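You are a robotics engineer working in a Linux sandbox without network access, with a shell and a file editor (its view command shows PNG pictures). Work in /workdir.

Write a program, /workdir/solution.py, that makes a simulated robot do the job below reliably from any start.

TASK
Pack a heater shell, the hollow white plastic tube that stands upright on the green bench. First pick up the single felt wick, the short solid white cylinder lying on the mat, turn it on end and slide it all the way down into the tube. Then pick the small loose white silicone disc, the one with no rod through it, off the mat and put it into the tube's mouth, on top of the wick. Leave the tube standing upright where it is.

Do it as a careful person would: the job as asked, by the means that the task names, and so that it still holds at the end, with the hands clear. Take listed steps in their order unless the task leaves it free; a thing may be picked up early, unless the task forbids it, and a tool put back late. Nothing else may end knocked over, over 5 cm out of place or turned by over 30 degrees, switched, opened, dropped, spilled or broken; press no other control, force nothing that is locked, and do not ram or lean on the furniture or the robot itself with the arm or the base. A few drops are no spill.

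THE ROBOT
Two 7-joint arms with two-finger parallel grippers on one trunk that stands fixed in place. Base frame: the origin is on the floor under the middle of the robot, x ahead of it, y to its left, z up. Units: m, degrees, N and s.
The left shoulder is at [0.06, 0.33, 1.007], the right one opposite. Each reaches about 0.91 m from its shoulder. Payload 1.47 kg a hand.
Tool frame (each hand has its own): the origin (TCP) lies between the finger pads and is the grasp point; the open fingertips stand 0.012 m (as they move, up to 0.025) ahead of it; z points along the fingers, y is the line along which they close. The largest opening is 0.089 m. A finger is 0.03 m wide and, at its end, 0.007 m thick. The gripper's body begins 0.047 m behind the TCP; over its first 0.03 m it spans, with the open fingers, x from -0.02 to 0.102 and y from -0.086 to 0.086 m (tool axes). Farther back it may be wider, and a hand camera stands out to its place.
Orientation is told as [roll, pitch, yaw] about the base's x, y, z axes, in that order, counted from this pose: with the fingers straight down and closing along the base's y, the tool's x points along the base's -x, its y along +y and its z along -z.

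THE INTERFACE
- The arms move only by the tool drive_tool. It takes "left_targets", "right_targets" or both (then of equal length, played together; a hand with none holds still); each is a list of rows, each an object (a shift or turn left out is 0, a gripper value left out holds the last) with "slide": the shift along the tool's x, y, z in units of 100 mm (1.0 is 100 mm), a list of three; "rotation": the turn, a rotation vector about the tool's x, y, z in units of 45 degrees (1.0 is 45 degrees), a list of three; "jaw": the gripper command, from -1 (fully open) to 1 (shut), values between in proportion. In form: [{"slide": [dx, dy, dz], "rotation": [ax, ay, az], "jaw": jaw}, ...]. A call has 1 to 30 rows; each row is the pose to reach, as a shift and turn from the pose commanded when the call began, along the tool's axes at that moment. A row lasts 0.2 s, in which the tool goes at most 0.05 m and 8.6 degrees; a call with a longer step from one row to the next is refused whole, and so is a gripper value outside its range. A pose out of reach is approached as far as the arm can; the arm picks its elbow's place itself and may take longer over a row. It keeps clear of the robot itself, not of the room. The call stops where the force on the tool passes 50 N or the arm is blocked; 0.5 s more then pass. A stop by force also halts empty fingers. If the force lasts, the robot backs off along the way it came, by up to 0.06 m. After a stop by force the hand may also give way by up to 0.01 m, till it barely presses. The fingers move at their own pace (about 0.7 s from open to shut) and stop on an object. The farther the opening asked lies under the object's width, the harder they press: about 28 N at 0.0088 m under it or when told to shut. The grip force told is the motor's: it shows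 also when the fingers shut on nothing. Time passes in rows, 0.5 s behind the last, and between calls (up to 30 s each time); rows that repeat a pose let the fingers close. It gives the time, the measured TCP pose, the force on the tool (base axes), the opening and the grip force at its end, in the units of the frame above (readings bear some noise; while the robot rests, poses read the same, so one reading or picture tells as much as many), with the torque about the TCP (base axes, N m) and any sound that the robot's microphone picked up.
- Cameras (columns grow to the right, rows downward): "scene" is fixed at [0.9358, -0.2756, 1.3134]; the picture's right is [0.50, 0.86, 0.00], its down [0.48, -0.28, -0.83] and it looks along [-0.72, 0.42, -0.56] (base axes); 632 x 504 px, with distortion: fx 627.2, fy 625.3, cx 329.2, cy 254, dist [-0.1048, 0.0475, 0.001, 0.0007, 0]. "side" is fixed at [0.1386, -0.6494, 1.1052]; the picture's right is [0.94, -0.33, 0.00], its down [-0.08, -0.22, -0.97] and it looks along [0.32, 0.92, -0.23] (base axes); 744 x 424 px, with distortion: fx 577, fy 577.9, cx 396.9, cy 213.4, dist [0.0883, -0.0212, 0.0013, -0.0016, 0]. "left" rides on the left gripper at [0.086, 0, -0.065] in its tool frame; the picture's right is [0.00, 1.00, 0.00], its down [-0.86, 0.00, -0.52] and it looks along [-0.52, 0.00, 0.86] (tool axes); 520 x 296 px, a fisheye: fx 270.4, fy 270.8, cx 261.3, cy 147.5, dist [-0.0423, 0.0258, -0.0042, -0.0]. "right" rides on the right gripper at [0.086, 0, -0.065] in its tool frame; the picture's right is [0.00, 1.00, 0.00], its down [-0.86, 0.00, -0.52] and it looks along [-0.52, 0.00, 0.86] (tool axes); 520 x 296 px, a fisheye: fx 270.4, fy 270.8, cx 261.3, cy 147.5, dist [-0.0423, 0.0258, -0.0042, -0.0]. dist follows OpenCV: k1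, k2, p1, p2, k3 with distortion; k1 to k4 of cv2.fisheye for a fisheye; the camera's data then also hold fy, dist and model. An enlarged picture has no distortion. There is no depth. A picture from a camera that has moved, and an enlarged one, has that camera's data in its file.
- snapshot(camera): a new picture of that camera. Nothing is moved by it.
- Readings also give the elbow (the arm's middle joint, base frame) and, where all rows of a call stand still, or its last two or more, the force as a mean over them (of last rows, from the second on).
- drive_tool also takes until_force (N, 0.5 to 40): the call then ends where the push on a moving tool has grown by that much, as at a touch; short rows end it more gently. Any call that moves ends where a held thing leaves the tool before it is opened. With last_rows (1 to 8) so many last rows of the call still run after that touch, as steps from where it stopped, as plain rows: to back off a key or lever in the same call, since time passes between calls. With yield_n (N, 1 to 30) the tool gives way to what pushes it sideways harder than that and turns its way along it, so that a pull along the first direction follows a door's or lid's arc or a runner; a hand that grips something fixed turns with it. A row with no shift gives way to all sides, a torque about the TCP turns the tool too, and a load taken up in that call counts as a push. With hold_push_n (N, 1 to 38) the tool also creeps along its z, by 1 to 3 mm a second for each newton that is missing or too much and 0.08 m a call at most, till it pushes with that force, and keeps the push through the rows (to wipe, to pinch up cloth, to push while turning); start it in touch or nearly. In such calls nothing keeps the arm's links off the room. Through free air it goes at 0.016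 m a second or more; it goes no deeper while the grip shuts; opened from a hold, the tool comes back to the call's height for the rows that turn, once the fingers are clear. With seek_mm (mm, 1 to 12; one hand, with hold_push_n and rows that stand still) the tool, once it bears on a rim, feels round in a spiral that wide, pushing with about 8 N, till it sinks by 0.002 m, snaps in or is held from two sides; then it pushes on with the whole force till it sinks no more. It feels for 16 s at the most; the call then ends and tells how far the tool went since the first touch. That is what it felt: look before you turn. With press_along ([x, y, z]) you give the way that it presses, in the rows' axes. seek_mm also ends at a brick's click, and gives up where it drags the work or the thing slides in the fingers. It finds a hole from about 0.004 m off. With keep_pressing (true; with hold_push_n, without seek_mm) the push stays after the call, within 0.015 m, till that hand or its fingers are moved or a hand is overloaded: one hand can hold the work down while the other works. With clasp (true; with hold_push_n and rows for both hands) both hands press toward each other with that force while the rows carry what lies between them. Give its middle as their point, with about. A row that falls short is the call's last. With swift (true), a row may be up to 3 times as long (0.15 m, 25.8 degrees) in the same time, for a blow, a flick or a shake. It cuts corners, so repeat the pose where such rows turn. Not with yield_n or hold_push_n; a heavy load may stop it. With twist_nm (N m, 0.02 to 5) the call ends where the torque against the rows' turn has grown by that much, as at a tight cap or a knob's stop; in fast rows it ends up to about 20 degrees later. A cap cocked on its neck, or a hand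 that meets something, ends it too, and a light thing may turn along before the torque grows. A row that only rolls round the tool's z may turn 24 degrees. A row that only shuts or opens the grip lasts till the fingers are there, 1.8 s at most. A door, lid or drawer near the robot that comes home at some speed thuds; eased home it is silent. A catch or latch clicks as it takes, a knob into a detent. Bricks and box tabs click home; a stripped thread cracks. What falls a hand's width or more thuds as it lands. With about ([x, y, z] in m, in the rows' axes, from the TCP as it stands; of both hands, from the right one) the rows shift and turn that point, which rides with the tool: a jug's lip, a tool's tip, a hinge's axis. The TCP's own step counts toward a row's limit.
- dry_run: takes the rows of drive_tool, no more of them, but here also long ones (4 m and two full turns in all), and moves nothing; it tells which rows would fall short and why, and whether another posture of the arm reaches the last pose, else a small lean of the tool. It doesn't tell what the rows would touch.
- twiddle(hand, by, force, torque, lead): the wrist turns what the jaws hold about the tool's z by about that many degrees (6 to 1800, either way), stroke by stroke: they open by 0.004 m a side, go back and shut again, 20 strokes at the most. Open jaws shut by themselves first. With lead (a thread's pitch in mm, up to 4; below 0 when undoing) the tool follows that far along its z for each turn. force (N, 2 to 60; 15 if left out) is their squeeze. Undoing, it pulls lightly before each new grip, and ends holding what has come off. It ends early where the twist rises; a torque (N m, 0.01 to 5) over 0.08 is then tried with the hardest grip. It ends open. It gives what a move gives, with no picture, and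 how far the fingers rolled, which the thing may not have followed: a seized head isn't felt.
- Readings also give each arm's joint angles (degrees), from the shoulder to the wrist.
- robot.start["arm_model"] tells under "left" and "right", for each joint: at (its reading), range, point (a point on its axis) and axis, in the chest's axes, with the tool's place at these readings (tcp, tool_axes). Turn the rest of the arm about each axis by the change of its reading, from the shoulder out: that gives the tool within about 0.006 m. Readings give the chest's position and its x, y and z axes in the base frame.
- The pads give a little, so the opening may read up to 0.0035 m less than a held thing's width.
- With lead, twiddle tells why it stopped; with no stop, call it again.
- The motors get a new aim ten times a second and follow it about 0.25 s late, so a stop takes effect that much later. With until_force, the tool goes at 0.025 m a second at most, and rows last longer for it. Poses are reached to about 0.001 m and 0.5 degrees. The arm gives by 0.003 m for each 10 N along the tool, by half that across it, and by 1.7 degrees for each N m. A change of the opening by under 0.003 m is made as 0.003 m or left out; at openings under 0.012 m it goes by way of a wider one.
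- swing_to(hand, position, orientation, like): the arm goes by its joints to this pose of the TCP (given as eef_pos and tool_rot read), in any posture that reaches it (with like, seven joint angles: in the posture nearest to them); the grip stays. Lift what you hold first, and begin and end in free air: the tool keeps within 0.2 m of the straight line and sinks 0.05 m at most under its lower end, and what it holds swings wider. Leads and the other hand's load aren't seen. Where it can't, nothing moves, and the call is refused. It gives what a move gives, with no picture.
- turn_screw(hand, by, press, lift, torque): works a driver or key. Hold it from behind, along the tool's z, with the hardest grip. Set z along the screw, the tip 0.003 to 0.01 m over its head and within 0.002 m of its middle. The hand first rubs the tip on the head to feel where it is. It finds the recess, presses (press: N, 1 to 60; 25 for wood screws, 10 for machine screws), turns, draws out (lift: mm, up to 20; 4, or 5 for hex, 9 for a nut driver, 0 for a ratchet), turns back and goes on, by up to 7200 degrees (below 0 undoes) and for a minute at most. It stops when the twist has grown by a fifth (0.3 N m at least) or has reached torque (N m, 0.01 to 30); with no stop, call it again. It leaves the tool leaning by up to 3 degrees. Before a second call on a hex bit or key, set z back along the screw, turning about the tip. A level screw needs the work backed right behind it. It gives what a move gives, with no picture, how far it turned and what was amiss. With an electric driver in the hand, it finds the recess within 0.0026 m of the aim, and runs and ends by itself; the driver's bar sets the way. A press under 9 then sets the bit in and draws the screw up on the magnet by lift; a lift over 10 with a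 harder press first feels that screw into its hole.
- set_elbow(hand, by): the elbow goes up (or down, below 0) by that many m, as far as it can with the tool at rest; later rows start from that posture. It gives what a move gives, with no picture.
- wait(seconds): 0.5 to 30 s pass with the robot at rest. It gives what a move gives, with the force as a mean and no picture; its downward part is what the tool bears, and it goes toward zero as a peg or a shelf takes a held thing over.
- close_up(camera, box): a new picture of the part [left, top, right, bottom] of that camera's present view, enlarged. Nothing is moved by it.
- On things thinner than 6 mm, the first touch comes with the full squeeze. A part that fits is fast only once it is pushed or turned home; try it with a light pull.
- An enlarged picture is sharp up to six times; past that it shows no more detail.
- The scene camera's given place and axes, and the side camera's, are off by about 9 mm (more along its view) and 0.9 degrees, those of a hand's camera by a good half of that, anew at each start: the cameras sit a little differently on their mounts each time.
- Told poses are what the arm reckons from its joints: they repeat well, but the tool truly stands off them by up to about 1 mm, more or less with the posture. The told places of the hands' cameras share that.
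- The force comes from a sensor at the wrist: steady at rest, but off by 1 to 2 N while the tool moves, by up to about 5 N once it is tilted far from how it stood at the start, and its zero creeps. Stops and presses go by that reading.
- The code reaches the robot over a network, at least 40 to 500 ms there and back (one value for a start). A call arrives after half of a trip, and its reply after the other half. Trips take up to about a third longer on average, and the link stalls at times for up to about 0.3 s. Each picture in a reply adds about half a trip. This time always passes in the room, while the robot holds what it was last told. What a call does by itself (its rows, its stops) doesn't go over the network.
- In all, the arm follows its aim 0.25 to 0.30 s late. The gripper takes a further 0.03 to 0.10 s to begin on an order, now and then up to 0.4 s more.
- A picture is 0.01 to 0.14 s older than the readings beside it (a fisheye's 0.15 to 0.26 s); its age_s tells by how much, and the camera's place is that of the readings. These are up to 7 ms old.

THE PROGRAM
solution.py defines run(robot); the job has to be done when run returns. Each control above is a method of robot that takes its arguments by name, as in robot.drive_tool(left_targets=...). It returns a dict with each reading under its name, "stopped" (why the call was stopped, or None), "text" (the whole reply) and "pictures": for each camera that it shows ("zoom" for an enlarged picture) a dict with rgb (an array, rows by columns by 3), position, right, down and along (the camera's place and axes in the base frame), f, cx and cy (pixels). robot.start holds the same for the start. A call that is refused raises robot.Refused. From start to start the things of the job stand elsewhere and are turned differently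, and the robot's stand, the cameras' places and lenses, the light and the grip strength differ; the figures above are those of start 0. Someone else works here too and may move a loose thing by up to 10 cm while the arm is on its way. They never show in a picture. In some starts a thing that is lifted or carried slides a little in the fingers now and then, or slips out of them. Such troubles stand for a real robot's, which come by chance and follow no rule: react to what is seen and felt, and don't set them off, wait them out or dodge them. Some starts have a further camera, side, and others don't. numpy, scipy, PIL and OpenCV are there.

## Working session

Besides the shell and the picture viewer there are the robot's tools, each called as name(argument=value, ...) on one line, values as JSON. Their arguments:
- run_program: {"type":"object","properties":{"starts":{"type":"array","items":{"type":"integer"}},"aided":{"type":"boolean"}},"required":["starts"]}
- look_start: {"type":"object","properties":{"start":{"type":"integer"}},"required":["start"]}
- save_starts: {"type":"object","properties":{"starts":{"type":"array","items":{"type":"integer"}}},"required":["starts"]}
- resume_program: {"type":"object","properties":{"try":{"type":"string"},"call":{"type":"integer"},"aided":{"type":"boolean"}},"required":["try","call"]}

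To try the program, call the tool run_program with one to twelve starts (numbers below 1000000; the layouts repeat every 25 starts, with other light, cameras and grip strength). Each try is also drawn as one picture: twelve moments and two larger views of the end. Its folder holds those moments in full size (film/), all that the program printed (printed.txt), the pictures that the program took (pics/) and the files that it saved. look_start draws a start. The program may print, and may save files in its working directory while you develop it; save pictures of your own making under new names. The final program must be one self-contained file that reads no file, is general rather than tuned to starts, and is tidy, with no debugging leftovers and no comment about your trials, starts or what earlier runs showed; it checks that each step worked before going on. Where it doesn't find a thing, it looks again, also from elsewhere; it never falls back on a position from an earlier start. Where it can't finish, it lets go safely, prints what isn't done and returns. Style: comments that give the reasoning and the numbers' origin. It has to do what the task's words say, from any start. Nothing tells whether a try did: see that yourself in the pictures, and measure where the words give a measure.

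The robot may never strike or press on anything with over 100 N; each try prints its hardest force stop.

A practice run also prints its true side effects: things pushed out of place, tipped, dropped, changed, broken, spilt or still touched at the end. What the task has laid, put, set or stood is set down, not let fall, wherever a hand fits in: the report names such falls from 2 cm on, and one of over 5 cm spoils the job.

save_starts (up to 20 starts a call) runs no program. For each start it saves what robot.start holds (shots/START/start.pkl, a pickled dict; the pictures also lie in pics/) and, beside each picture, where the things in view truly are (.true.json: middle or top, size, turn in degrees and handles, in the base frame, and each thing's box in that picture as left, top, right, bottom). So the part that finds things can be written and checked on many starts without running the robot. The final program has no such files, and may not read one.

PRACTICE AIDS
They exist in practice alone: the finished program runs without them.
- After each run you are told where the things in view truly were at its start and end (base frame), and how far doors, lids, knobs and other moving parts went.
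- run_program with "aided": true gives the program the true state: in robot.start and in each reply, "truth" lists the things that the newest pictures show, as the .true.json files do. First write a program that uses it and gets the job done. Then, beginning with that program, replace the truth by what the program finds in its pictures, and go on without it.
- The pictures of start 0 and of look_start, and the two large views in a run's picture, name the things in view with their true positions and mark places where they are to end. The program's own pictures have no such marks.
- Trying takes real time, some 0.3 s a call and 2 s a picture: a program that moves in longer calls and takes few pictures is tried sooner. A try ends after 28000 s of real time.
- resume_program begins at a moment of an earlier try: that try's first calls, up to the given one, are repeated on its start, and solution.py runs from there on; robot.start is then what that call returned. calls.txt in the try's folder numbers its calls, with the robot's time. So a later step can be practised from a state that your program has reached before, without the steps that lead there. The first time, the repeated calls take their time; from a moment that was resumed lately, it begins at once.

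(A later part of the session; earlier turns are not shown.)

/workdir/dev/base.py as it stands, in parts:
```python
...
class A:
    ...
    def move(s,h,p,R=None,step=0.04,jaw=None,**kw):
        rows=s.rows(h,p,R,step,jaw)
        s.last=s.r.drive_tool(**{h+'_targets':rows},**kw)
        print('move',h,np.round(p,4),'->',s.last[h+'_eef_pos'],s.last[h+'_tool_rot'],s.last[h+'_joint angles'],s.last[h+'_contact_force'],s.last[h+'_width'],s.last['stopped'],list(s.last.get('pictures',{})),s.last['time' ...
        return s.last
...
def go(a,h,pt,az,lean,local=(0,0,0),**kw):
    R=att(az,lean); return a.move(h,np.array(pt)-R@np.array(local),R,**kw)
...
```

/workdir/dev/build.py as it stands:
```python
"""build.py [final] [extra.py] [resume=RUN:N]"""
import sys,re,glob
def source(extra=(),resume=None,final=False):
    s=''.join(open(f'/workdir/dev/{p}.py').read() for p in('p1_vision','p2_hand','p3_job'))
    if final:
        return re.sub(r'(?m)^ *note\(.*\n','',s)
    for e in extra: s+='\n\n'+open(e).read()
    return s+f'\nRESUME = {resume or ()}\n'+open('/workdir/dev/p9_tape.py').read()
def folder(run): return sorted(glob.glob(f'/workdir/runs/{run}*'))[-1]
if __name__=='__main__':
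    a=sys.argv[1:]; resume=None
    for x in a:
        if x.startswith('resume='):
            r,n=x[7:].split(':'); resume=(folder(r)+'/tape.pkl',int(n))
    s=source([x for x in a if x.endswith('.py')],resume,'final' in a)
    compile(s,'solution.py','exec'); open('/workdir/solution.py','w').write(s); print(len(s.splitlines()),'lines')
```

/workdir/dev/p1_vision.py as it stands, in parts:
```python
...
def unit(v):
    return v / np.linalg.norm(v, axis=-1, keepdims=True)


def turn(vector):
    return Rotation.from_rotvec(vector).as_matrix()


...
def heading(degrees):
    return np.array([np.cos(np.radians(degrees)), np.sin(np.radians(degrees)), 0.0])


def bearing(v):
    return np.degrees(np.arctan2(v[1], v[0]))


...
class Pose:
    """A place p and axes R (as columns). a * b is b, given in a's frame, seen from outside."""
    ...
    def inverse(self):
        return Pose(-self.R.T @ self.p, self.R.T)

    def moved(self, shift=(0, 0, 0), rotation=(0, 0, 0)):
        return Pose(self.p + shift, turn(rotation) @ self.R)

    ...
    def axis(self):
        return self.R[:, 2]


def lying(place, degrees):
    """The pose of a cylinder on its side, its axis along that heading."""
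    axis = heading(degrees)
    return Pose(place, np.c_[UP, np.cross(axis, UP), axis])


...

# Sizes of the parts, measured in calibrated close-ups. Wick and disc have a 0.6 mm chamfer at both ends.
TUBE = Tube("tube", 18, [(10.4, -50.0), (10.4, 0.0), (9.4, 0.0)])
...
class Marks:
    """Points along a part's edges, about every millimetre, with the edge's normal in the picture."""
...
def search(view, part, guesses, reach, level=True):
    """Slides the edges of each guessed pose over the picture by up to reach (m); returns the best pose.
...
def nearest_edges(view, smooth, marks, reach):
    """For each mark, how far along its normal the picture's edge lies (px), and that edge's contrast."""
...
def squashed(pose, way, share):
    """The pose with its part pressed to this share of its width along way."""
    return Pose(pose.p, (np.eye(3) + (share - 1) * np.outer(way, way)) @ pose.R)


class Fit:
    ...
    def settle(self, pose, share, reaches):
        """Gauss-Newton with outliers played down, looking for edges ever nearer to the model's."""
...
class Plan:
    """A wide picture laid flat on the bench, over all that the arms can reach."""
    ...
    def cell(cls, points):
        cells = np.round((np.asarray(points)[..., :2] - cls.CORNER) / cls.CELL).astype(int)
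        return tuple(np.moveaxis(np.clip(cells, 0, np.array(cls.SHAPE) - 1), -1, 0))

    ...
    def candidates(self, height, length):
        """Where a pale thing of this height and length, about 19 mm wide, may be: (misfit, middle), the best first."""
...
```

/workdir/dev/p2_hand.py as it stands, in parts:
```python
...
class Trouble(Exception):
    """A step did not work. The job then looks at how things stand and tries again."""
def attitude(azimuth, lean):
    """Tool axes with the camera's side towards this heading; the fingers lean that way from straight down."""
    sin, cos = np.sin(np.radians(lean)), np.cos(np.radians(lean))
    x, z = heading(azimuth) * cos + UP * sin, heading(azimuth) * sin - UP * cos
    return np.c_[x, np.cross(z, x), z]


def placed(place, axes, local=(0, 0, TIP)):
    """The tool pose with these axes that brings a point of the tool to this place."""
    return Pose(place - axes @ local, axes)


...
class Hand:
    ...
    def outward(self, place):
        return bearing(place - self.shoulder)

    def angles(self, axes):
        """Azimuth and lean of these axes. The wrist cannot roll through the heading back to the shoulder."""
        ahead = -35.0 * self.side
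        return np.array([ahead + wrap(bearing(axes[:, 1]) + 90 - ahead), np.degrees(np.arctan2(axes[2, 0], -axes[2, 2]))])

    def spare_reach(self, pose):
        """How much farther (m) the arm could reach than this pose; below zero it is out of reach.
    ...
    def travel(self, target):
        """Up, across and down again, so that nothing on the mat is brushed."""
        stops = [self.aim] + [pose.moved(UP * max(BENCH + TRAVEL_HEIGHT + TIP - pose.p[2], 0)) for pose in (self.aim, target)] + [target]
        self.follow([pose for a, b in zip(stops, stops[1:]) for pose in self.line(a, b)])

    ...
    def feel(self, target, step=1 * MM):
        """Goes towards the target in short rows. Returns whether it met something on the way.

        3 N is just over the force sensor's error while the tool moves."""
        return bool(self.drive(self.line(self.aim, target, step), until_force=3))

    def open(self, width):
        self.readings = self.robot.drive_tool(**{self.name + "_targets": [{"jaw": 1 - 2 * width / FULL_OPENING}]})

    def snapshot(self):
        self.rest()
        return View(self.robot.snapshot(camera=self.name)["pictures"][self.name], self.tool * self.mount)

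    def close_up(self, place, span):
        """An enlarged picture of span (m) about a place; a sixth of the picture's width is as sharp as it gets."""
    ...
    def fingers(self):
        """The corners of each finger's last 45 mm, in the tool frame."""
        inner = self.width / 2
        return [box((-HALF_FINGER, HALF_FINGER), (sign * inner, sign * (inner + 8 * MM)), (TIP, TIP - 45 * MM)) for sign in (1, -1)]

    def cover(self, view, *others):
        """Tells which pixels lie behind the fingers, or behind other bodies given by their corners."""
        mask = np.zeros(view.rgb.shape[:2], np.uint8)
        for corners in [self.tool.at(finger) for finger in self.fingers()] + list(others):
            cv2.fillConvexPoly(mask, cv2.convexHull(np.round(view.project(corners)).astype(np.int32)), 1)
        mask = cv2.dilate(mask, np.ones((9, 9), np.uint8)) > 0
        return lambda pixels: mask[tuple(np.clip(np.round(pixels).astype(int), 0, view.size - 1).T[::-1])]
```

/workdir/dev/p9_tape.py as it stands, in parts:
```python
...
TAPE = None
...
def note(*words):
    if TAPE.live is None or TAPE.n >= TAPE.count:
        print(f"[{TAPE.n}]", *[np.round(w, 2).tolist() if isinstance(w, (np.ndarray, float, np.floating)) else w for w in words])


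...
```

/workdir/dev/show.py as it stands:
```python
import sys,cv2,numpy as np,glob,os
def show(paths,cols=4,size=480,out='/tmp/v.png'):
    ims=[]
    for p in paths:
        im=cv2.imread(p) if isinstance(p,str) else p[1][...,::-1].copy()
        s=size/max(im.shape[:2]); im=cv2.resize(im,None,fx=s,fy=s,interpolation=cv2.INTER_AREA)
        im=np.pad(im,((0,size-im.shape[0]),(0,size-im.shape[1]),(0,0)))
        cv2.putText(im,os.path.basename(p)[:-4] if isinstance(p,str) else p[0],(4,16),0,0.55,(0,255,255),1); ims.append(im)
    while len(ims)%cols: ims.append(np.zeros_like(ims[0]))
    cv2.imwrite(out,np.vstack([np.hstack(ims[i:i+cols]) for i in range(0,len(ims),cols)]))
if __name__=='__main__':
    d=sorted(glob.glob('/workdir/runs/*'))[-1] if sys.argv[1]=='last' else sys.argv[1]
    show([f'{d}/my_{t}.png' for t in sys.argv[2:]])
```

View /tmp/v.png

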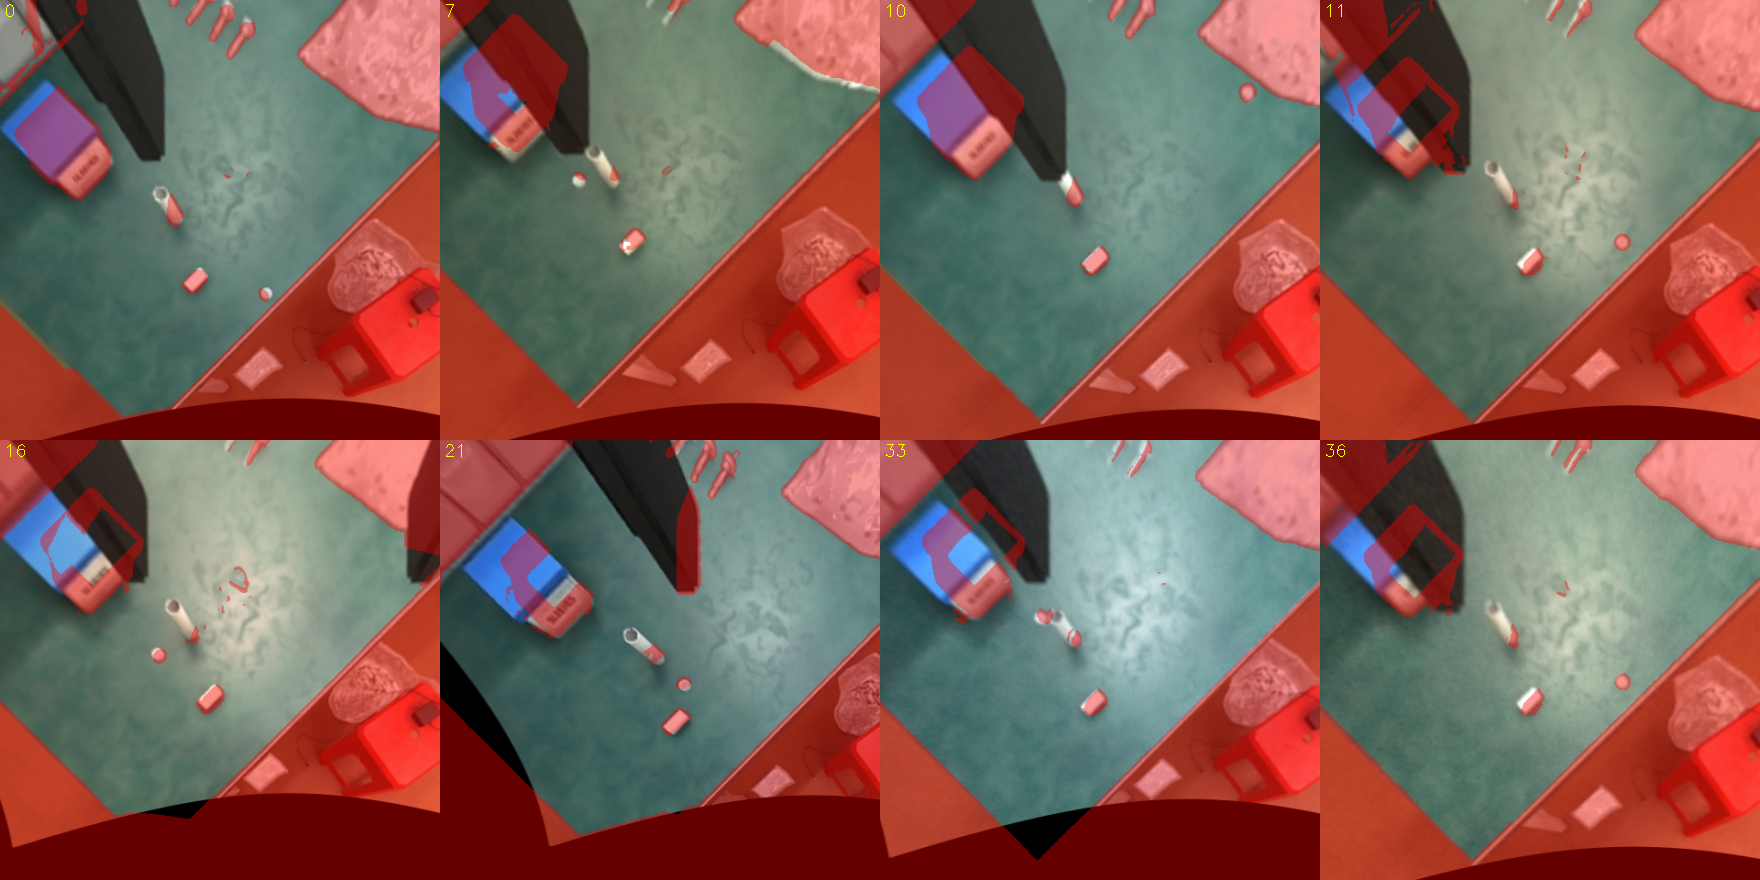

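```bash
cd /workdir; cat > dev/p3_job.py <<'E'


# ---------------------------------------------------------------- the job

# The finger's corner on the side away from the camera; the grips are laid out from it.
HEEL = np.array([-HALF_FINGER, 0.0, TIP])
DISC_TILT = 0.0


def resting_poses(part, place):
    """The ways in which a part can rest on the bench there."""
    foot = np.r_[place[:2], BENCH]
    if part is TUBE:
        return [Pose(foot + UP * TUBE.length)]
    poses = [Pose(foot + UP * part.length / 2)]
    if part is WICK:
        poses += [lying(foot + UP * WICK.radius, degrees) for degrees in range(0, 180, 10)]
    return poses


def grips(part, pose):
    """Tool poses for gripping a resting part, as (drawback in mm of clearance, pose, the part's upper end)."""
    foot = np.r_[pose.p[:2], BENCH]
    if abs(pose.axis[2]) < 0.5:
        # A lying wick is taken by its last 6 mm, so that 30 mm can go into the tube before the fingers
        # reach the rim. The 10 degree lean keeps the wrist off the bench once the wick is on end.
        for end in (pose.axis, -pose.axis):
            place = foot + end * (WICK.length / 2 - 6 * MM) + UP * (2 * HALF_FINGER * np.sin(np.radians(10)) + 0.7 * MM)
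            yield 0.0, placed(place, attitude(bearing(end), -10), HEEL), end
        return
    # An upright part is taken near the heel, with the fingers leaning: only the heel comes near the bench
    # or the rim, the camera looks down steeply, and the arm reaches farther.
    back, height = (3 * MM, 1.5 * MM) if part is DISC else (5 * MM, WICK.length - 7 * MM)
    for lean, drawback in ((20, 0.0), (26, 3.0), (33, 8.0)):
        for azimuth in range(0, 360, 10):
            yield drawback, placed(foot - heading(azimuth) * back + UP * height, attitude(azimuth, lean), HEEL), UP


def upright_axes(hand, held, rim):
    """Tool axes that hold the part upright over the tube."""
    lean = np.degrees(np.arctan2(held.axis[0], -held.axis[2]))
    # A level tool straight out from the shoulder would stretch the wrist flat, where the arm flips its posture.
    axes = attitude(hand.outward(rim) + (45 if lean > 36 else 0), lean)
    return turn(np.cross(axes @ held.axis, UP)) @ axes


class Job:
    def __init__(self, robot):
        self.hands = [Hand(robot, "right"), Hand(robot, "left")]
        self.active = None
        self.rim = None
        self.places = {}

    # -------- finding

    def use(self, hand):
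        """One hand works at a time; the other waits high up beside its shoulder."""
        if hand is not self.active:
            self.park(next(other for other in self.hands if other is not hand))
            self.active = hand

    def park(self, hand):
        hand.travel(Pose([0.35, 0.40 * hand.side, 1.10], attitude(-20 * hand.side, 10)))

    def overlook(self, hand, place):
        """Puts the camera 0.33 m over a place, which then lies in the part of the picture clear of the fingers."""
        self.use(hand)
        hand.travel(placed(np.r_[place[:2], BENCH + 0.33], attitude(hand.outward(place), 19), hand.mount.p))

    def measure(self, hand, part, guesses, reach):
        """Fits a resting part to a close-up; gives its pose, or None where the picture does not bear it out."""
        middle = guesses[0].p - UP * TUBE.length / 2 * (part is TUBE)
        view = hand.close_up(middle, max(part.length, 2 * part.radius) + 2 * reach)
        start = search(view, part, guesses, reach)
        height_doubt = 1 * MM if hand.calibrated else 8 * MM
        fit = Fit(view, part, start, doubt=(10 * MM, 10 * MM, height_doubt), hidden=hand.cover(view))
        note("measure", part.name, fit.pose.p * 1000, fit.pose.axis, fit.support)
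        return fit.pose if fit.support > 0.7 else None

    def spot(self, hand, part):
        """Looks for a part from where the hand is. Gives its pose or None, and the plan of the bench."""
        plan = Plan(hand.snapshot())
        sizes = {TUBE: [(TUBE.length, 2 * TUBE.radius)], DISC: [(DISC.length, 2 * DISC.radius)],
                 WICK: [(2 * WICK.radius, WICK.length), (WICK.length, 2 * WICK.radius)]}[part]
        tried = [pose.p for other, pose in self.places.items() if other is not part]
        for misfit, place in sorted((c for size in sizes for c in plan.candidates(*size)), key=lambda c: c[0]):
            if misfit > 1.3 or len(tried) > 6:
                break
            if all(np.linalg.norm((place - other)[:2]) > 15 * MM for other in tried):
                tried.append(place)
                pose = self.measure(hand, part, resting_poses(part, place), 30 * MM if part is TUBE else 15 * MM)
                if pose:
                    self.places[part] = pose
                    return pose, plan
        return None, plan

    def find(self, part):
        """Looks from where the hands are, then from lookouts over all of the bench that they reach."""
        hands = sorted(self.hands, key=lambda hand: hand is not self.active)
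        for hand in [self.active] if self.active else hands:
            if self.spot(hand, part)[0]:
                return self.places[part]
        for hand in hands:
            for distance in (0.60, 0.45, 0.74):
                self.overlook(hand, hand.shoulder + heading(-25 * hand.side) * distance)
                if self.spot(hand, part)[0]:
                    return self.places[part]
        raise Trouble(f"the {part.name} is nowhere to be seen")

    def calibrate(self, hand):
        """The camera sits some 5 mm off its told place. Seen from six sides the tube has to come out
        in one spot and upright, which gives the camera's true pose on the tool, and the rim's place."""
        self.use(hand)
        hand.open(0.06)
        rim, seen, step = self.places[TUBE].p, [], np.zeros(6)
        for around, lean, height in ((0, 15, 0.05), (-50, 20, 0.03), (-20, 45, 0.04), (50, 20, 0.03), (95, 15, 0.03), (45, 70, 0.05)):
            pose = placed(rim + UP * height, attitude(hand.outward(rim) + around, lean))
            if hand.spare_reach(pose) < 5 * MM:
                continue
            hand.go(pose) if seen else hand.travel(pose)
            tube = self.measure(hand, TUBE, [Pose(rim)], 15 * MM)
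            if not tube:
                continue
            seen.append((hand.tool, (hand.tool * hand.mount).inverse() * tube))

            def misfit(x):
                mount = hand.told_mount * Pose(x[:3], turn(x[3:6]))
                errors = [x[:3] / (5 * MM), x[3:6] / np.radians(0.6)]
                for tool, local in seen:
                    camera = tool * mount
                    # Across the line of sight the rim is seen to 0.1 mm, along it to 0.4 mm.
                    errors += [(camera.at(local.p) - x[6:]) @ camera.R / (np.array([0.1, 0.1, 0.4]) * MM),
                               (camera.R @ local.axis)[:2] / np.radians(0.5)]
                return np.concatenate(errors)

            solved = least_squares(misfit, np.r_[step, tube.p], x_scale=MM)
            step, rim = solved.x[:6], solved.x[6:]
            hand.mount = hand.told_mount * Pose(step[:3], turn(step[3:]))
        note("calibrated", len(seen), step[:3] * 1000, np.degrees(step[3:]), rim * 1000, solved.fun[6:].reshape(-1, 5))
        if len(seen) < 4 or abs(solved.fun).max() > 6:
            hand.mount = hand.told_mount
            raise Trouble("the views of the tube do not agree")
        hand.calibrated = True
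        self.places[TUBE] = Pose(rim)

    # -------- picking

    def reachable_grips(self, hand, part, pose):
        rim = self.places[TUBE].p
        for drawback, tool, end in grips(part, pose):
            held = tool.inverse() * (lying(pose.p, bearing(end)) if end[2] < 0.5 else Pose(pose.p))
            over = placed(rim + UP * (part.length / 2 + 20 * MM), upright_axes(hand, held, rim), held.p)
            spare = min(hand.spare_reach(p) for p in (tool, tool.moved(UP * TRAVEL_HEIGHT), over))
            if spare > 8 * MM:
                swivel = abs(hand.angles(tool.R)[0] - hand.outward(tool.p))
                yield drawback + 0.03 * swivel + 0.3 * max(30 - spare / MM, 0), tool

    def clearance(self, part, pose, plan, opening):
        """Gives a function that tells how near (mm) the low parts of a hand pose come to anything else."""
        cells = Plan.place(np.stack(np.indices(Plan.SHAPE), -1))
        # What is not mat counts as a thing as high as the tube, bar specks, and the part itself with its blur.
        own = np.linalg.norm((cells - pose.p)[..., :2], axis=-1) < max(part.length / 2, part.radius) + 10 * MM
        taken = cv2.morphologyEx((~plan.mat & ~own).astype(np.uint8), cv2.MORPH_OPEN, np.ones((4, 4), np.uint8))
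        room = cv2.distanceTransform(1 - taken, cv2.DIST_L2, 5) * Plan.CELL
        # Fingertips, the knuckles above them, and the camera.
        half = opening / 2
        points = np.concatenate([box((-HALF_FINGER, 0, HALF_FINGER), (-half - out, -half, half, half + out), (z,))
                                 for out, z in ((8 * MM, TIP), (16 * MM, 0.005), (28 * MM, -0.02))]
                                + [box((0.06, 0.08, 0.102), (-0.02, 0, 0.02), (-0.047,))])

        def nearest(tool):
            spots = tool.at(points)
            above = np.maximum(spots[:, 2] - BENCH - TUBE.length - 3 * MM, 0)
            to_tube = np.linalg.norm((spots - self.places[TUBE].p)[:, :2], axis=1) - TUBE.radius
            return np.hypot(room[Plan.cell(spots)], above).min() / MM, np.hypot(np.maximum(to_tube, 0), above).min() / MM

        return nearest

    def pick(self, part):
        """Picks a part off the bench. Gives the hand, and the part's pose in its tool frame."""
        pose = self.find(part)
        able = [hand for hand in self.hands if list(self.reachable_grips(hand, part, pose))]
        if not able:
            raise Trouble(f"the {part.name} is out of reach")
        hand = able[0]
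        if not hand.calibrated:
            self.calibrate(hand)
        self.overlook(hand, pose.p)
        pose, plan = self.spot(hand, part)
        if not pose:
            raise Trouble(f"the {part.name} is gone")
        opening = 2 * part.radius + 12 * MM
        nearest = self.clearance(part, pose, plan, opening)
        options = [(drawback - min(nearest(tool)[0], 15) - 3 * min(nearest(tool)[1], 15), tool)
                   for drawback, tool in self.reachable_grips(hand, part, pose)]
        if not options:
            raise Trouble(f"the {part.name} has been moved out of this hand's reach")
        tool = min(options, key=lambda option: option[0])[1]
        note("grip", hand.name, hand.angles(tool.R), np.array(nearest(tool)))
        hand.open(opening)
        hand.travel(tool.moved(UP * 0.035))

        def looked_again(pose, tool, reach):
            seen = self.measure(hand, part, [pose], reach)
            if not seen:
                raise Trouble(f"the {part.name} has been moved")
            seen = lying(seen.p, bearing(seen.axis)) if abs(seen.axis[2]) < 0.5 else Pose(seen.p)
            _, tool, end = min(grips(part, seen), key=lambda grip: np.linalg.norm(grip[1].R - tool.R))
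            return lying(seen.p, bearing(end)) if end[2] < 0.5 else seen, tool

        pose, tool = looked_again(pose, tool, 12 * MM)
        toe, heel = tool.at([HEEL * [-1, 1, 1], HEEL])[:, 2] - BENCH
        gap, floor = min(toe, heel), 0.0
        if gap < 5 * MM:
            if hand.feel(tool.moved(UP * 8 * MM), step=5 * MM) or not hand.feel(tool.moved(-UP * (gap + 4 * MM))):
                raise Trouble("the fingers did not come down on the bench")
            hand.rest()
            floor = hand.tool.p[2] - tool.p[2] + gap - 0.2 * MM
            note("floor", floor * 1000, hand.readings[hand.name + "_contact_force"])
            if floor > 3 * MM:
                raise Trouble("the fingers came down on something")
        hand.go(tool.moved(UP * floor))
        pose, tool = looked_again(pose, tool, 5 * MM)
        hand.settle(tool.moved(UP * floor), 0.7 * MM)
        hand.rest()
        note("at grip", (hand.tool.p - tool.p - UP * floor) * 1000)
        hand.open(2 * part.radius - 4 * MM)
        note("gripped", hand.width * 1000, hand.squeeze)
        if hand.squeeze < 1.0:
            raise Trouble(f"the fingers shut on nothing")
        rest = WICK.radius if abs(pose.axis[2]) < 0.5 else part.length / 2
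        held = hand.tool.inverse() * Pose(np.r_[pose.p[:2], BENCH + floor + rest], pose.R)
        # The fingers centre the part between them and square it up.
        held = Pose(held.p * [1, 0, 1], turn(np.cross(held.axis, unit(held.axis * [1, 0, 1]))) @ held.R)
        self.in_hand(hand, part, held)
        hand.go(hand.aim.moved(UP * 0.02), step=0.01)
        del self.places[part]
        return hand, held

    def in_hand(self, hand, part, held):
        """Measures how the part sits in the fingers now."""
        hand.rest()
        expected = hand.tool * held
        view = hand.close_up(expected.p, max(part.length, 2 * part.radius) + 16 * MM)
        across = hand.tool.R[:, 1]
        share = min(1.0, hand.width / (2 * part.radius))
        guesses = [squashed(expected.moved(rotation=across * np.radians(a)), across, share) for a in (0, -8, 8, -16, 16)]
        start = search(view, part, guesses, 8 * MM, level=False)
        start = squashed(start, across, 1 / share)
        sight = unit(expected.p - view.pose.p)
        frame = np.c_[sight, across, np.cross(sight, across)]
        for depth_doubt in (5 * MM, 0.1 * MM):
            fit = Fit(view, part, start, expected, (depth_doubt, 5 * MM, 5 * MM), 8.0, frame, (across, share), hand.cover(view))
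            now = hand.tool.inverse() * fit.pose
            note("in hand", (fit.pose.p - expected.p) @ frame * 1000, np.degrees(np.cross(held.axis, now.axis)), fit.support, fit.share, share, fit.swell)
        return now

    # -------- inserting

    def insert(self, hand, part, held):
        rim = self.places[TUBE].p
        axes = upright_axes(hand, held, rim)
        ahead = heading(hand.angles(axes)[0])

        def over(back, gap):
            return placed(rim - ahead * back + UP * (gap + part.length / 2), upright_axes(hand, held, rim), held.p)

        hand.travel(over(0.10 if part is WICK else 0.05, 0.015))
        held = self.in_hand(hand, part, held)
        hand.go(over(0.06 if part is WICK else 0.05, 0.012))
        view = hand.close_up(rim - UP * 0.02, 0.07)
        hidden = hand.cover(view, (hand.tool * held).at(part.rings.reshape(-1, 3)))
        fit = Fit(view, TUBE, search(view, TUBE, [Pose(rim)], 10 * MM), Pose(rim), (5 * MM, 5 * MM, 0.3 * MM), 1.0, hidden=hidden)
        note("rim", (fit.pose.p - rim) * 1000, fit.support)
        rim = fit.pose.p
        hand.go(over(0, 0.012))
        hand.settle(over(0, 0.003), 0.4 * MM)
        self.in_hand(hand, part, held)
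        view = hand.close_up(rim - UP * 0.015, 0.06)
        hidden = hand.cover(view, (hand.tool * held).at(part.rings.reshape(-1, 3)))
        fit = Fit(view, TUBE, Pose(rim), Pose(rim), (2 * MM, 2 * MM, 0.3 * MM), 1.0, hidden=hidden)
        note("rim", (fit.pose.p - rim) * 1000, fit.support, "miss", ((hand.tool * held).p - rim) * 1000)
        lowest = np.concatenate([over(0, 0).at(finger) for finger in hand.fingers()])[:, 2].min()
        depth = lowest - rim[2] - (1.5 * MM if part is WICK else -1 * MM)
        touched = hand.feel(over(0, -depth))
        hand.rest()
        note("inserted", depth * 1000, touched, ((hand.tool * held).p - rim - UP * part.length / 2) * 1000, hand.readings[hand.name + "_contact_force"], hand.readings[hand.name + "_joint angles"])
        hand.close_up(rim, 0.06)
        hand.robot.snapshot(camera="scene")
        hand.open(2 * part.radius + 8 * MM)
        hand.close_up(rim, 0.06)
        hand.go(hand.aim.moved(UP * 0.03), step=0.01)
        self.places[TUBE] = Pose(rim)

    def inspect(self, hand):
        rim = self.places[TUBE].p
        hand.open(0.06)
        for lean in (45, 20):
            hand.go(placed(rim + UP * 0.035, attitude(hand.outward(rim) + 30, lean)))
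            hand.close_up(rim, 0.04)


def run(robot):
    job = Job(robot)
    job.find(WICK)
    job.find(TUBE)
    for part in (WICK, DISC):
        hand, held = job.pick(part)
        job.insert(hand, part, held)
        job.inspect(hand)
    job.park(hand)
E
python3 dev/build.py
```

```text
875 lines
```

run_program(starts=[0], aided=true)

```text
start 0: the program crashed; ended at 102 s after 64 calls; force stops 0; side effects: none; picture: runs/007_start0/film.png
truly, at the start (base frame, m): fibre wick middle [0.474, 0.05, 0.758], turned 45.0 degrees; first shell bore top [0.58, 0.085, 0.752], turned -45.0 degrees; silicone disc middle [0.454, -0.065, 0.753], turned -70.0 degrees; plastic shell middle [0.58, 0.085, 0.775], turned -45.0 degrees; sleeve tub lid middle [0.672, 0.247, 0.798], turned -44.0 degrees; sleeve tub middle [0.672, 0.247, 0.775], turned -44.0 degrees; plastic shell middle [0.704, 0.486, 0.869], turned 45.0 degrees
truly, at the end (base frame, m): fibre wick middle [0.58, 0.085, 0.77], turned 162.0 degrees; first shell bore top [0.58, 0.085, 0.752], turned -44.0 degrees; silicone disc middle [0.454, -0.065, 0.753], turned -70.0 degrees; plastic shell middle [0.58, 0.085, 0.775], turned -44.0 degrees; sleeve tub lid middle [0.672, 0.247, 0.798], turned -44.0 degrees; sleeve tub middle [0.672, 0.247, 0.775], turned -44.0 degrees; finished heater unit middle [0.87, -0.026, 0.757], turned 45.0 degrees; finished heater unit middle [0.897, 0.005, 0.757], turned 49.0 degrees; finished heater unit middle [0.927, 0.037, 0.757], turned 42.0 degrees; insulating sleeve middle [0.841, 0.349, 0.861], turned 45.0 degrees; silicone disc middle [0.91, 0.28, 0.862], turned -45.0 degrees; finished heater unit middle [0.952, 0.066, 0.757], turned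 44.0 degrees; insulating sleeve middle [0.863, 0.37, 0.861], turned 49.0 degrees; top left small parts cabinet drawer middle [0.735, 0.517, 0.984], slid to 0.0 (shut 0.0, open 0.125); finished heater unit middle [0.98, 0.096, 0.757], turned 50.0 degrees; middle third small parts cabinet drawer middle [0.872, 0.38, 0.887], slid to 0.0 (shut 0.0, open 0.125)
truly, parts that move: top left small parts cabinet drawer slides from 0 (shut) to 125 (open) mm: 0 at the start, 0 to 0 on the way, 0 at the end; middle third small parts cabinet drawer slides from 0 (shut) to 125 (open) mm: 0 at the start, 0 to 0 on the way, 0 at the end; bottom third small parts cabinet drawer slides from 0 (shut) to 125 (open) mm: 0 at the start, 0 to 0 on the way, 0 at the end; middle right small parts cabinet drawer slides from 0 (shut) to 125 (open) mm: 0 at the start, 0 to 0 on the way, 0 at the end; middle second small parts cabinet drawer slides from 0 (shut) to 125 (open) mm: 0 at the start, 0 to 0 on the way, 0 at the end
] measure tube [856.13, 18.33, 784.54] [-0.17, -0.14, 0.98] 0.39
[11] measure tube [580.63, 87.7, 791.15] [-0.02, 0.0, 1.0] 0.99
[13] measure wick [895.16, 0.79, 761.25] [-0.84, 0.54, 0.05] 0.51
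[14] measure wick [482.87, 47.71, 748.41] [-0.71, 0.7, 0.0] 1.0
[20] measure tube [574.81, 86.7, 794.1] [0.01, 0.01, 1.0] 1.0
[23] measure tube [579.28, 89.62, 793.4] [0.0, -0.0, 1.0] 1.0
[26] measure tube [582.28, 86.1, 794.82] [0.0, 0.0, 1.0] 1.0
[29] measure tube [578.71, 85.46, 800.18] [0.0, 0.0, 1.0] 1.0
[32] measure tube [579.56, 85.07, 800.18] [-0.0, 0.01, 1.0] 1.0
[35] measure tube [579.37, 85.53, 800.61] [-0.0, -0.01, 1.0] 1.0
[35] calibrated 6 [4.37, 0.37, -7.06] [0.44, -0.13, -0.23] [579.31, 85.28, 800.66] [[1.55, -2.01, 0.28, 0.81, 0.45], [-0.01, 0.6, 0.49, 0.66, -0.31], [0.01, 1.25, -0.43, 0.73, 0.18], [-1.9, -0.41, -0.02, 0.26, 0.68], [0.39, 1.35, 0.31, -0.44, 0.89], [-0.06, -0.78, -0.51, -0.15, -1.24]]
[39] measure wick [472.95, 50.07, 758.07] [-0.71, 0.71, 0.0] 0.96
[39] grip right [-44.84, -10.0] [39.25, 47.07]
[43] measure wick [474.51, 48.84, 759.53] [-0.71, 0.71, -0.02] 1.0
[46] floor -0.32 [0.2, 0.1, 0.1]
[49] measure wick [474.04, 49.09, 759.09] [0.71, -0.71, 0.01] 0.82
[53] at grip [-0.39, -0.04, -0.2]
[54] gripped 14.4 2.9
[55] in hand [-0.59, -0.08, 0.69] [0.02, 0.21, 0.14] 0.85 0.86 0.85 -1.19
[55] in hand [-0.02, -0.09, 0.69] [0.02, 0.01, 0.13] 0.85 0.86 0.85 -1.1
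[60] in hand [2.37, 0.01, 1.54] [-0.02, 4.75, -0.1] 1.0 0.85 0.85 -1.11
[60] in hand [0.04, 0.08, 1.56] [-0.01, 5.72, -0.03] 1.0 0.84 0.85 -1.03
[63] rim [-0.27, -0.86, -0.04] 0.96
Traceback (most recent call last):
  File "solution.py", line 872, in run
    _run(TAPE)
    ~~~~^^^^^^
  File "solution.py", line 799, in run
    job.insert(hand, part, held)
    ~~~~~~~~~~^^^^^^^^^^^^^^^^^^
  File "solution.py", line 766, in insert
    hand.go(over(0, 0.012))
    ~~~~~~~^^^^^^^^^^^^^^^^
  File "solution.py", line 433, in go
    self.follow(self.line(self.aim, target, step))
    ~~~~~~~~~~~^^^^^^^^^^^^^^^^^^^^^^^^^^^^^^^^^^^
  File "solution.py", line 430, in follow
    raise Trouble(f"the {self.name} arm stopped: {stopped}")
<run_path>.Trouble: the right arm stopped: stopped in row 2 (right hand): the held thing left the tool; the commanded pose is now the measured one
```

```bash
cd /workdir; cat > dev/replay.py <<'E'
"""replay.py RUN [from] [to] [extra.py]: reruns the current program on a tape, drawing every fit."""
import sys,types,pickle; sys.path.insert(0,'/workdir/dev')
import build,numpy as np,cv2
from show import show
def load(run,extra=(),count=10**6):
    S=types.ModuleType('S'); exec(compile(build.source(extra,(build.folder(run)+'/tape.pkl',count)),'sol','exec'),S.__dict__); return S
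def draw(S,fit,crop=True):
    view=fit.view; im=np.ascontiguousarray(view.rgb.astype(np.uint8)); m=S.Marks(view,fit.part,S.squashed(fit.pose,fit.way,fit.share))
    off,con=S.nearest_edges(view,fit.smooth,m,2.5); hid=fit.hidden(m.pixels) if fit.hidden else np.zeros(len(off),bool)
    for p,o,c,h in zip(m.pixels,off,con,hid):
        cv2.circle(im,tuple(int(x) for x in np.round(p*16)),18,(0,0,255) if h else (0,255,0) if abs(o-fit.swell)<0.9 and c>4 else (255,0,0),-1,cv2.LINE_AA,4)
    if crop:
        lo,hi=m.pixels.min(0),m.pixels.max(0); c=(lo+hi)/2; h=(hi-lo).max()/2+35
        x0,y0=np.maximum(c-h,0).astype(int); im=im[y0:int(c[1]+h),x0:int(c[0]+h)]
    return im if im.size else np.zeros((10,10,3),np.uint8)
def replay(run,extra=(),quiet=False):
    S=load(run,extra); fits=[]; init=S.Fit.__init__
    def hooked(self,*a,**k): init(self,*a,**k); fits.append((S.TAPE.n,self))
    S.Fit.__init__=hooked
    if quiet: S.note=lambda *a:None
    try: S.run(None)
    except S.TapeEnd: pass
    except Exception:
        import traceback; traceback.print_exc(limit=-3)
    return S,fits
if __name__=='__main__':
    a=[x for x in sys.argv[1:] if not x.endswith('.py')]
    S,fits=replay(a[0],[x for x in sys.argv[1:] if x.endswith('.py')])
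    lo,hi=(int(a[1]) if len(a)>1 else 0),(int(a[2]) if len(a)>2 else 10**6)
    last={n:f for n,f in fits if lo<=n<=hi}
    ims=[(f'{n} {f.part.name} {f.support:.2f}',draw(S,f)) for n,f in last.items()]
    if ims: show(ims,4 if len(ims)<=12 else 6,440 if len(ims)<=12 else 320)
E
cat > dev/pics.py <<'E'
"""pics.py RUN n1 n2 ... | from-to : the raw pictures of those calls."""
import sys,pickle; sys.path.insert(0,'/workdir/dev')
import build,cv2
from show import show
tape=pickle.load(open(build.folder(sys.argv[1])+'/tape.pkl','rb')); ims=[]
for a in sys.argv[2:]:
    lo,hi=(a.split('-')*2)[:2]
    for n in range(int(lo),min(int(hi)+1,len(tape))):
        for k,p in (tape[n][2].get('pictures') or {}).items(): ims.append((f'{n} {k}',cv2.imdecode(p['rgb'],1)))
show(ims,min(4,len(ims)) if len(ims)<=12 else 6,480 if len(ims)<=12 else 320)
E
python3 dev/replay.py 007 38 | head -8; python3 - <<'E'
import pickle
t=pickle.load(open('/workdir/runs/007_start0/tape.pkl','rb'))
for n in range(52,len(t)):
    r=t[n][2]; print(n,t[n][0],r.get('time'),r.get('right_width'),r.get('right_finger_force'),r.get('right_eef_pos'),r.get('right_tool_rot'),r.get('right_joint angles'))
print(t[-1][2]['text']); print(t[63][2].keys())
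E
```

```text
[2] measure wick [483.27, 47.99, 747.65] [-0.71, 0.7, 0.01] 1.0
[4] measure tube [463.4, 23.02, 800.93] [0.11, 0.04, 0.99] 0.3
[5] measure tube [855.61, 15.24, 799.7] [0.07, 0.04, 1.0] 0.6
[6] measure tube [580.92, 77.97, 803.09] [-0.02, -0.01, 1.0] 0.63
[7] measure tube [455.36, -69.08, 760.22] [0.09, 0.01, 1.0] 0.44
[9] measure tube [468.44, 56.32, 782.85] [-0.06, 0.03, 1.0] 0.13
[10] measure tube [856.13, 18.33, 784.54] [-0.17, -0.14, 0.98] 0.39
[11] measure tube [580.63, 87.7, 791.15] [-0.02, 0.0, 1.0] 0.99
52 drive_tool 81.2 0.0289 0.1 [0.4957, 0.0271, 0.7773] [0.0, -10.1, 135.2] [-98.5, -51.4, 122.9, 99.9, 58.9, 65.1, 45.8]
53 wait 82.8 0.0289 0.0 [0.4957, 0.0271, 0.7774] [0.0, -10.1, 135.2] [-98.5, -51.4, 122.9, 99.9, 58.9, 65.1, 45.8]
54 drive_tool 84.2 0.0144 2.9 [0.4957, 0.027, 0.7775] [-0.1, -9.6, 135.2] [-98.1, -51.4, 122.7, 100.2, 58.8, 64.7, 46.0]
55 close_up None None None None None None
56 drive_tool 86.8 0.0144 2.5 [0.4956, 0.027, 0.7975] [-0.1, -9.6, 135.2] [-97.0, -49.7, 120.8, 100.1, 57.2, 66.3, 46.9]
57 drive_tool 92.2 0.0144 2.9 [0.5586, -0.027, 0.8772] [1.2, 71.4, -108.3] [-158.1, -46.6, 162.7, 112.3, -66.6, -72.6, 26.5]
58 drive_tool 93.9 0.0144 2.9 [0.5665, -0.0339, 0.8645] [-0.7, 80.3, -96.9] [-160.0, -64.2, 158.9, 88.3, -71.4, -89.5, 33.3]
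59 wait 95.4 0.0144 3.6 [0.566, -0.0337, 0.8644] [-0.8, 80.3, -97.1] [-159.9, -64.0, 158.9, 88.6, -71.4, -89.4, 33.2]
60 close_up None None None None None None
61 drive_tool 97.6 0.0144 3.3 [0.5715, 0.0104, 0.8631] [-0.5, 74.8, -97.2] [-154.6, -62.4, 157.0, 86.5, -70.9, -82.3, 38.4]
62 wait 99.1 0.0144 3.1 [0.571, 0.0111, 0.8636] [-0.4, 74.8, -97.1] [-154.5, -62.3, 157.1, 86.6, -70.8, -82.3, 38.3]
63 close_up None None None None None None
64 drive_tool 101.7 0.0129 0.0 [0.5766, 0.0701, 0.8638] [-0.3, 74.7, -96.6] [-149.1, -66.1, 155.4, 78.1, -66.3, -78.6, 44.3]
time: 101.7
left_eef_pos: [0.3505, 0.4001, 1.1]
left_tool_rot: [0.2, 9.9, 159.8]
left_contact_force: [0.0, 0.1, 0.2]
left_wrist_torque: [0.0, -0.01, 0.01]
left_width: 0.0889
left_finger_force: 0.1
left_joint angles: [29.8, -50.6, -28.5, 131.5, -19.6, 85.4, -11.4]
left_elbow: [-0.0989, 0.45, 1.229]
right_eef_pos: [0.5766, 0.0701, 0.8638]
right_tool_rot: [-0.3, 74.7, -96.6]
right_contact_force: [-0.8, -0.5, 1.0]
right_wrist_torque: [-0.13, -0.03, -0.09]
right_width: 0.0129
right_finger_force: 0.0
right_joint angles: [-149.1, -66.1, 155.4, 78.1, -66.3, -78.6, 44.3]
right_elbow: [0.318, -0.2011, 1.0822]
right joints allow a turn about the tool's z of: [130.0, -230.0]
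chest position: [0.0002, -0.0, 1.007]
chest axes: [[1.0, 0.0001, 0.0], [-0.0001, 1.0, 0.0], [0.0, 0.0, 1.0]]
stopped in row 2 (right hand): the held thing left the tool; the commanded pose is now the measured one
dict_keys(['stopped', 'text', '5.59 times; it has an f, cx and cy of its own', 'truth', 'pictures'])Traceback (most recent call last):
  File "sol", line 766, in insert
  File "sol", line 433, in go
  File "sol", line 430, in follow
S.Trouble: the right arm stopped: stopped in row 2 (right hand): the held thing left the tool; the commanded pose is now the measured one
```

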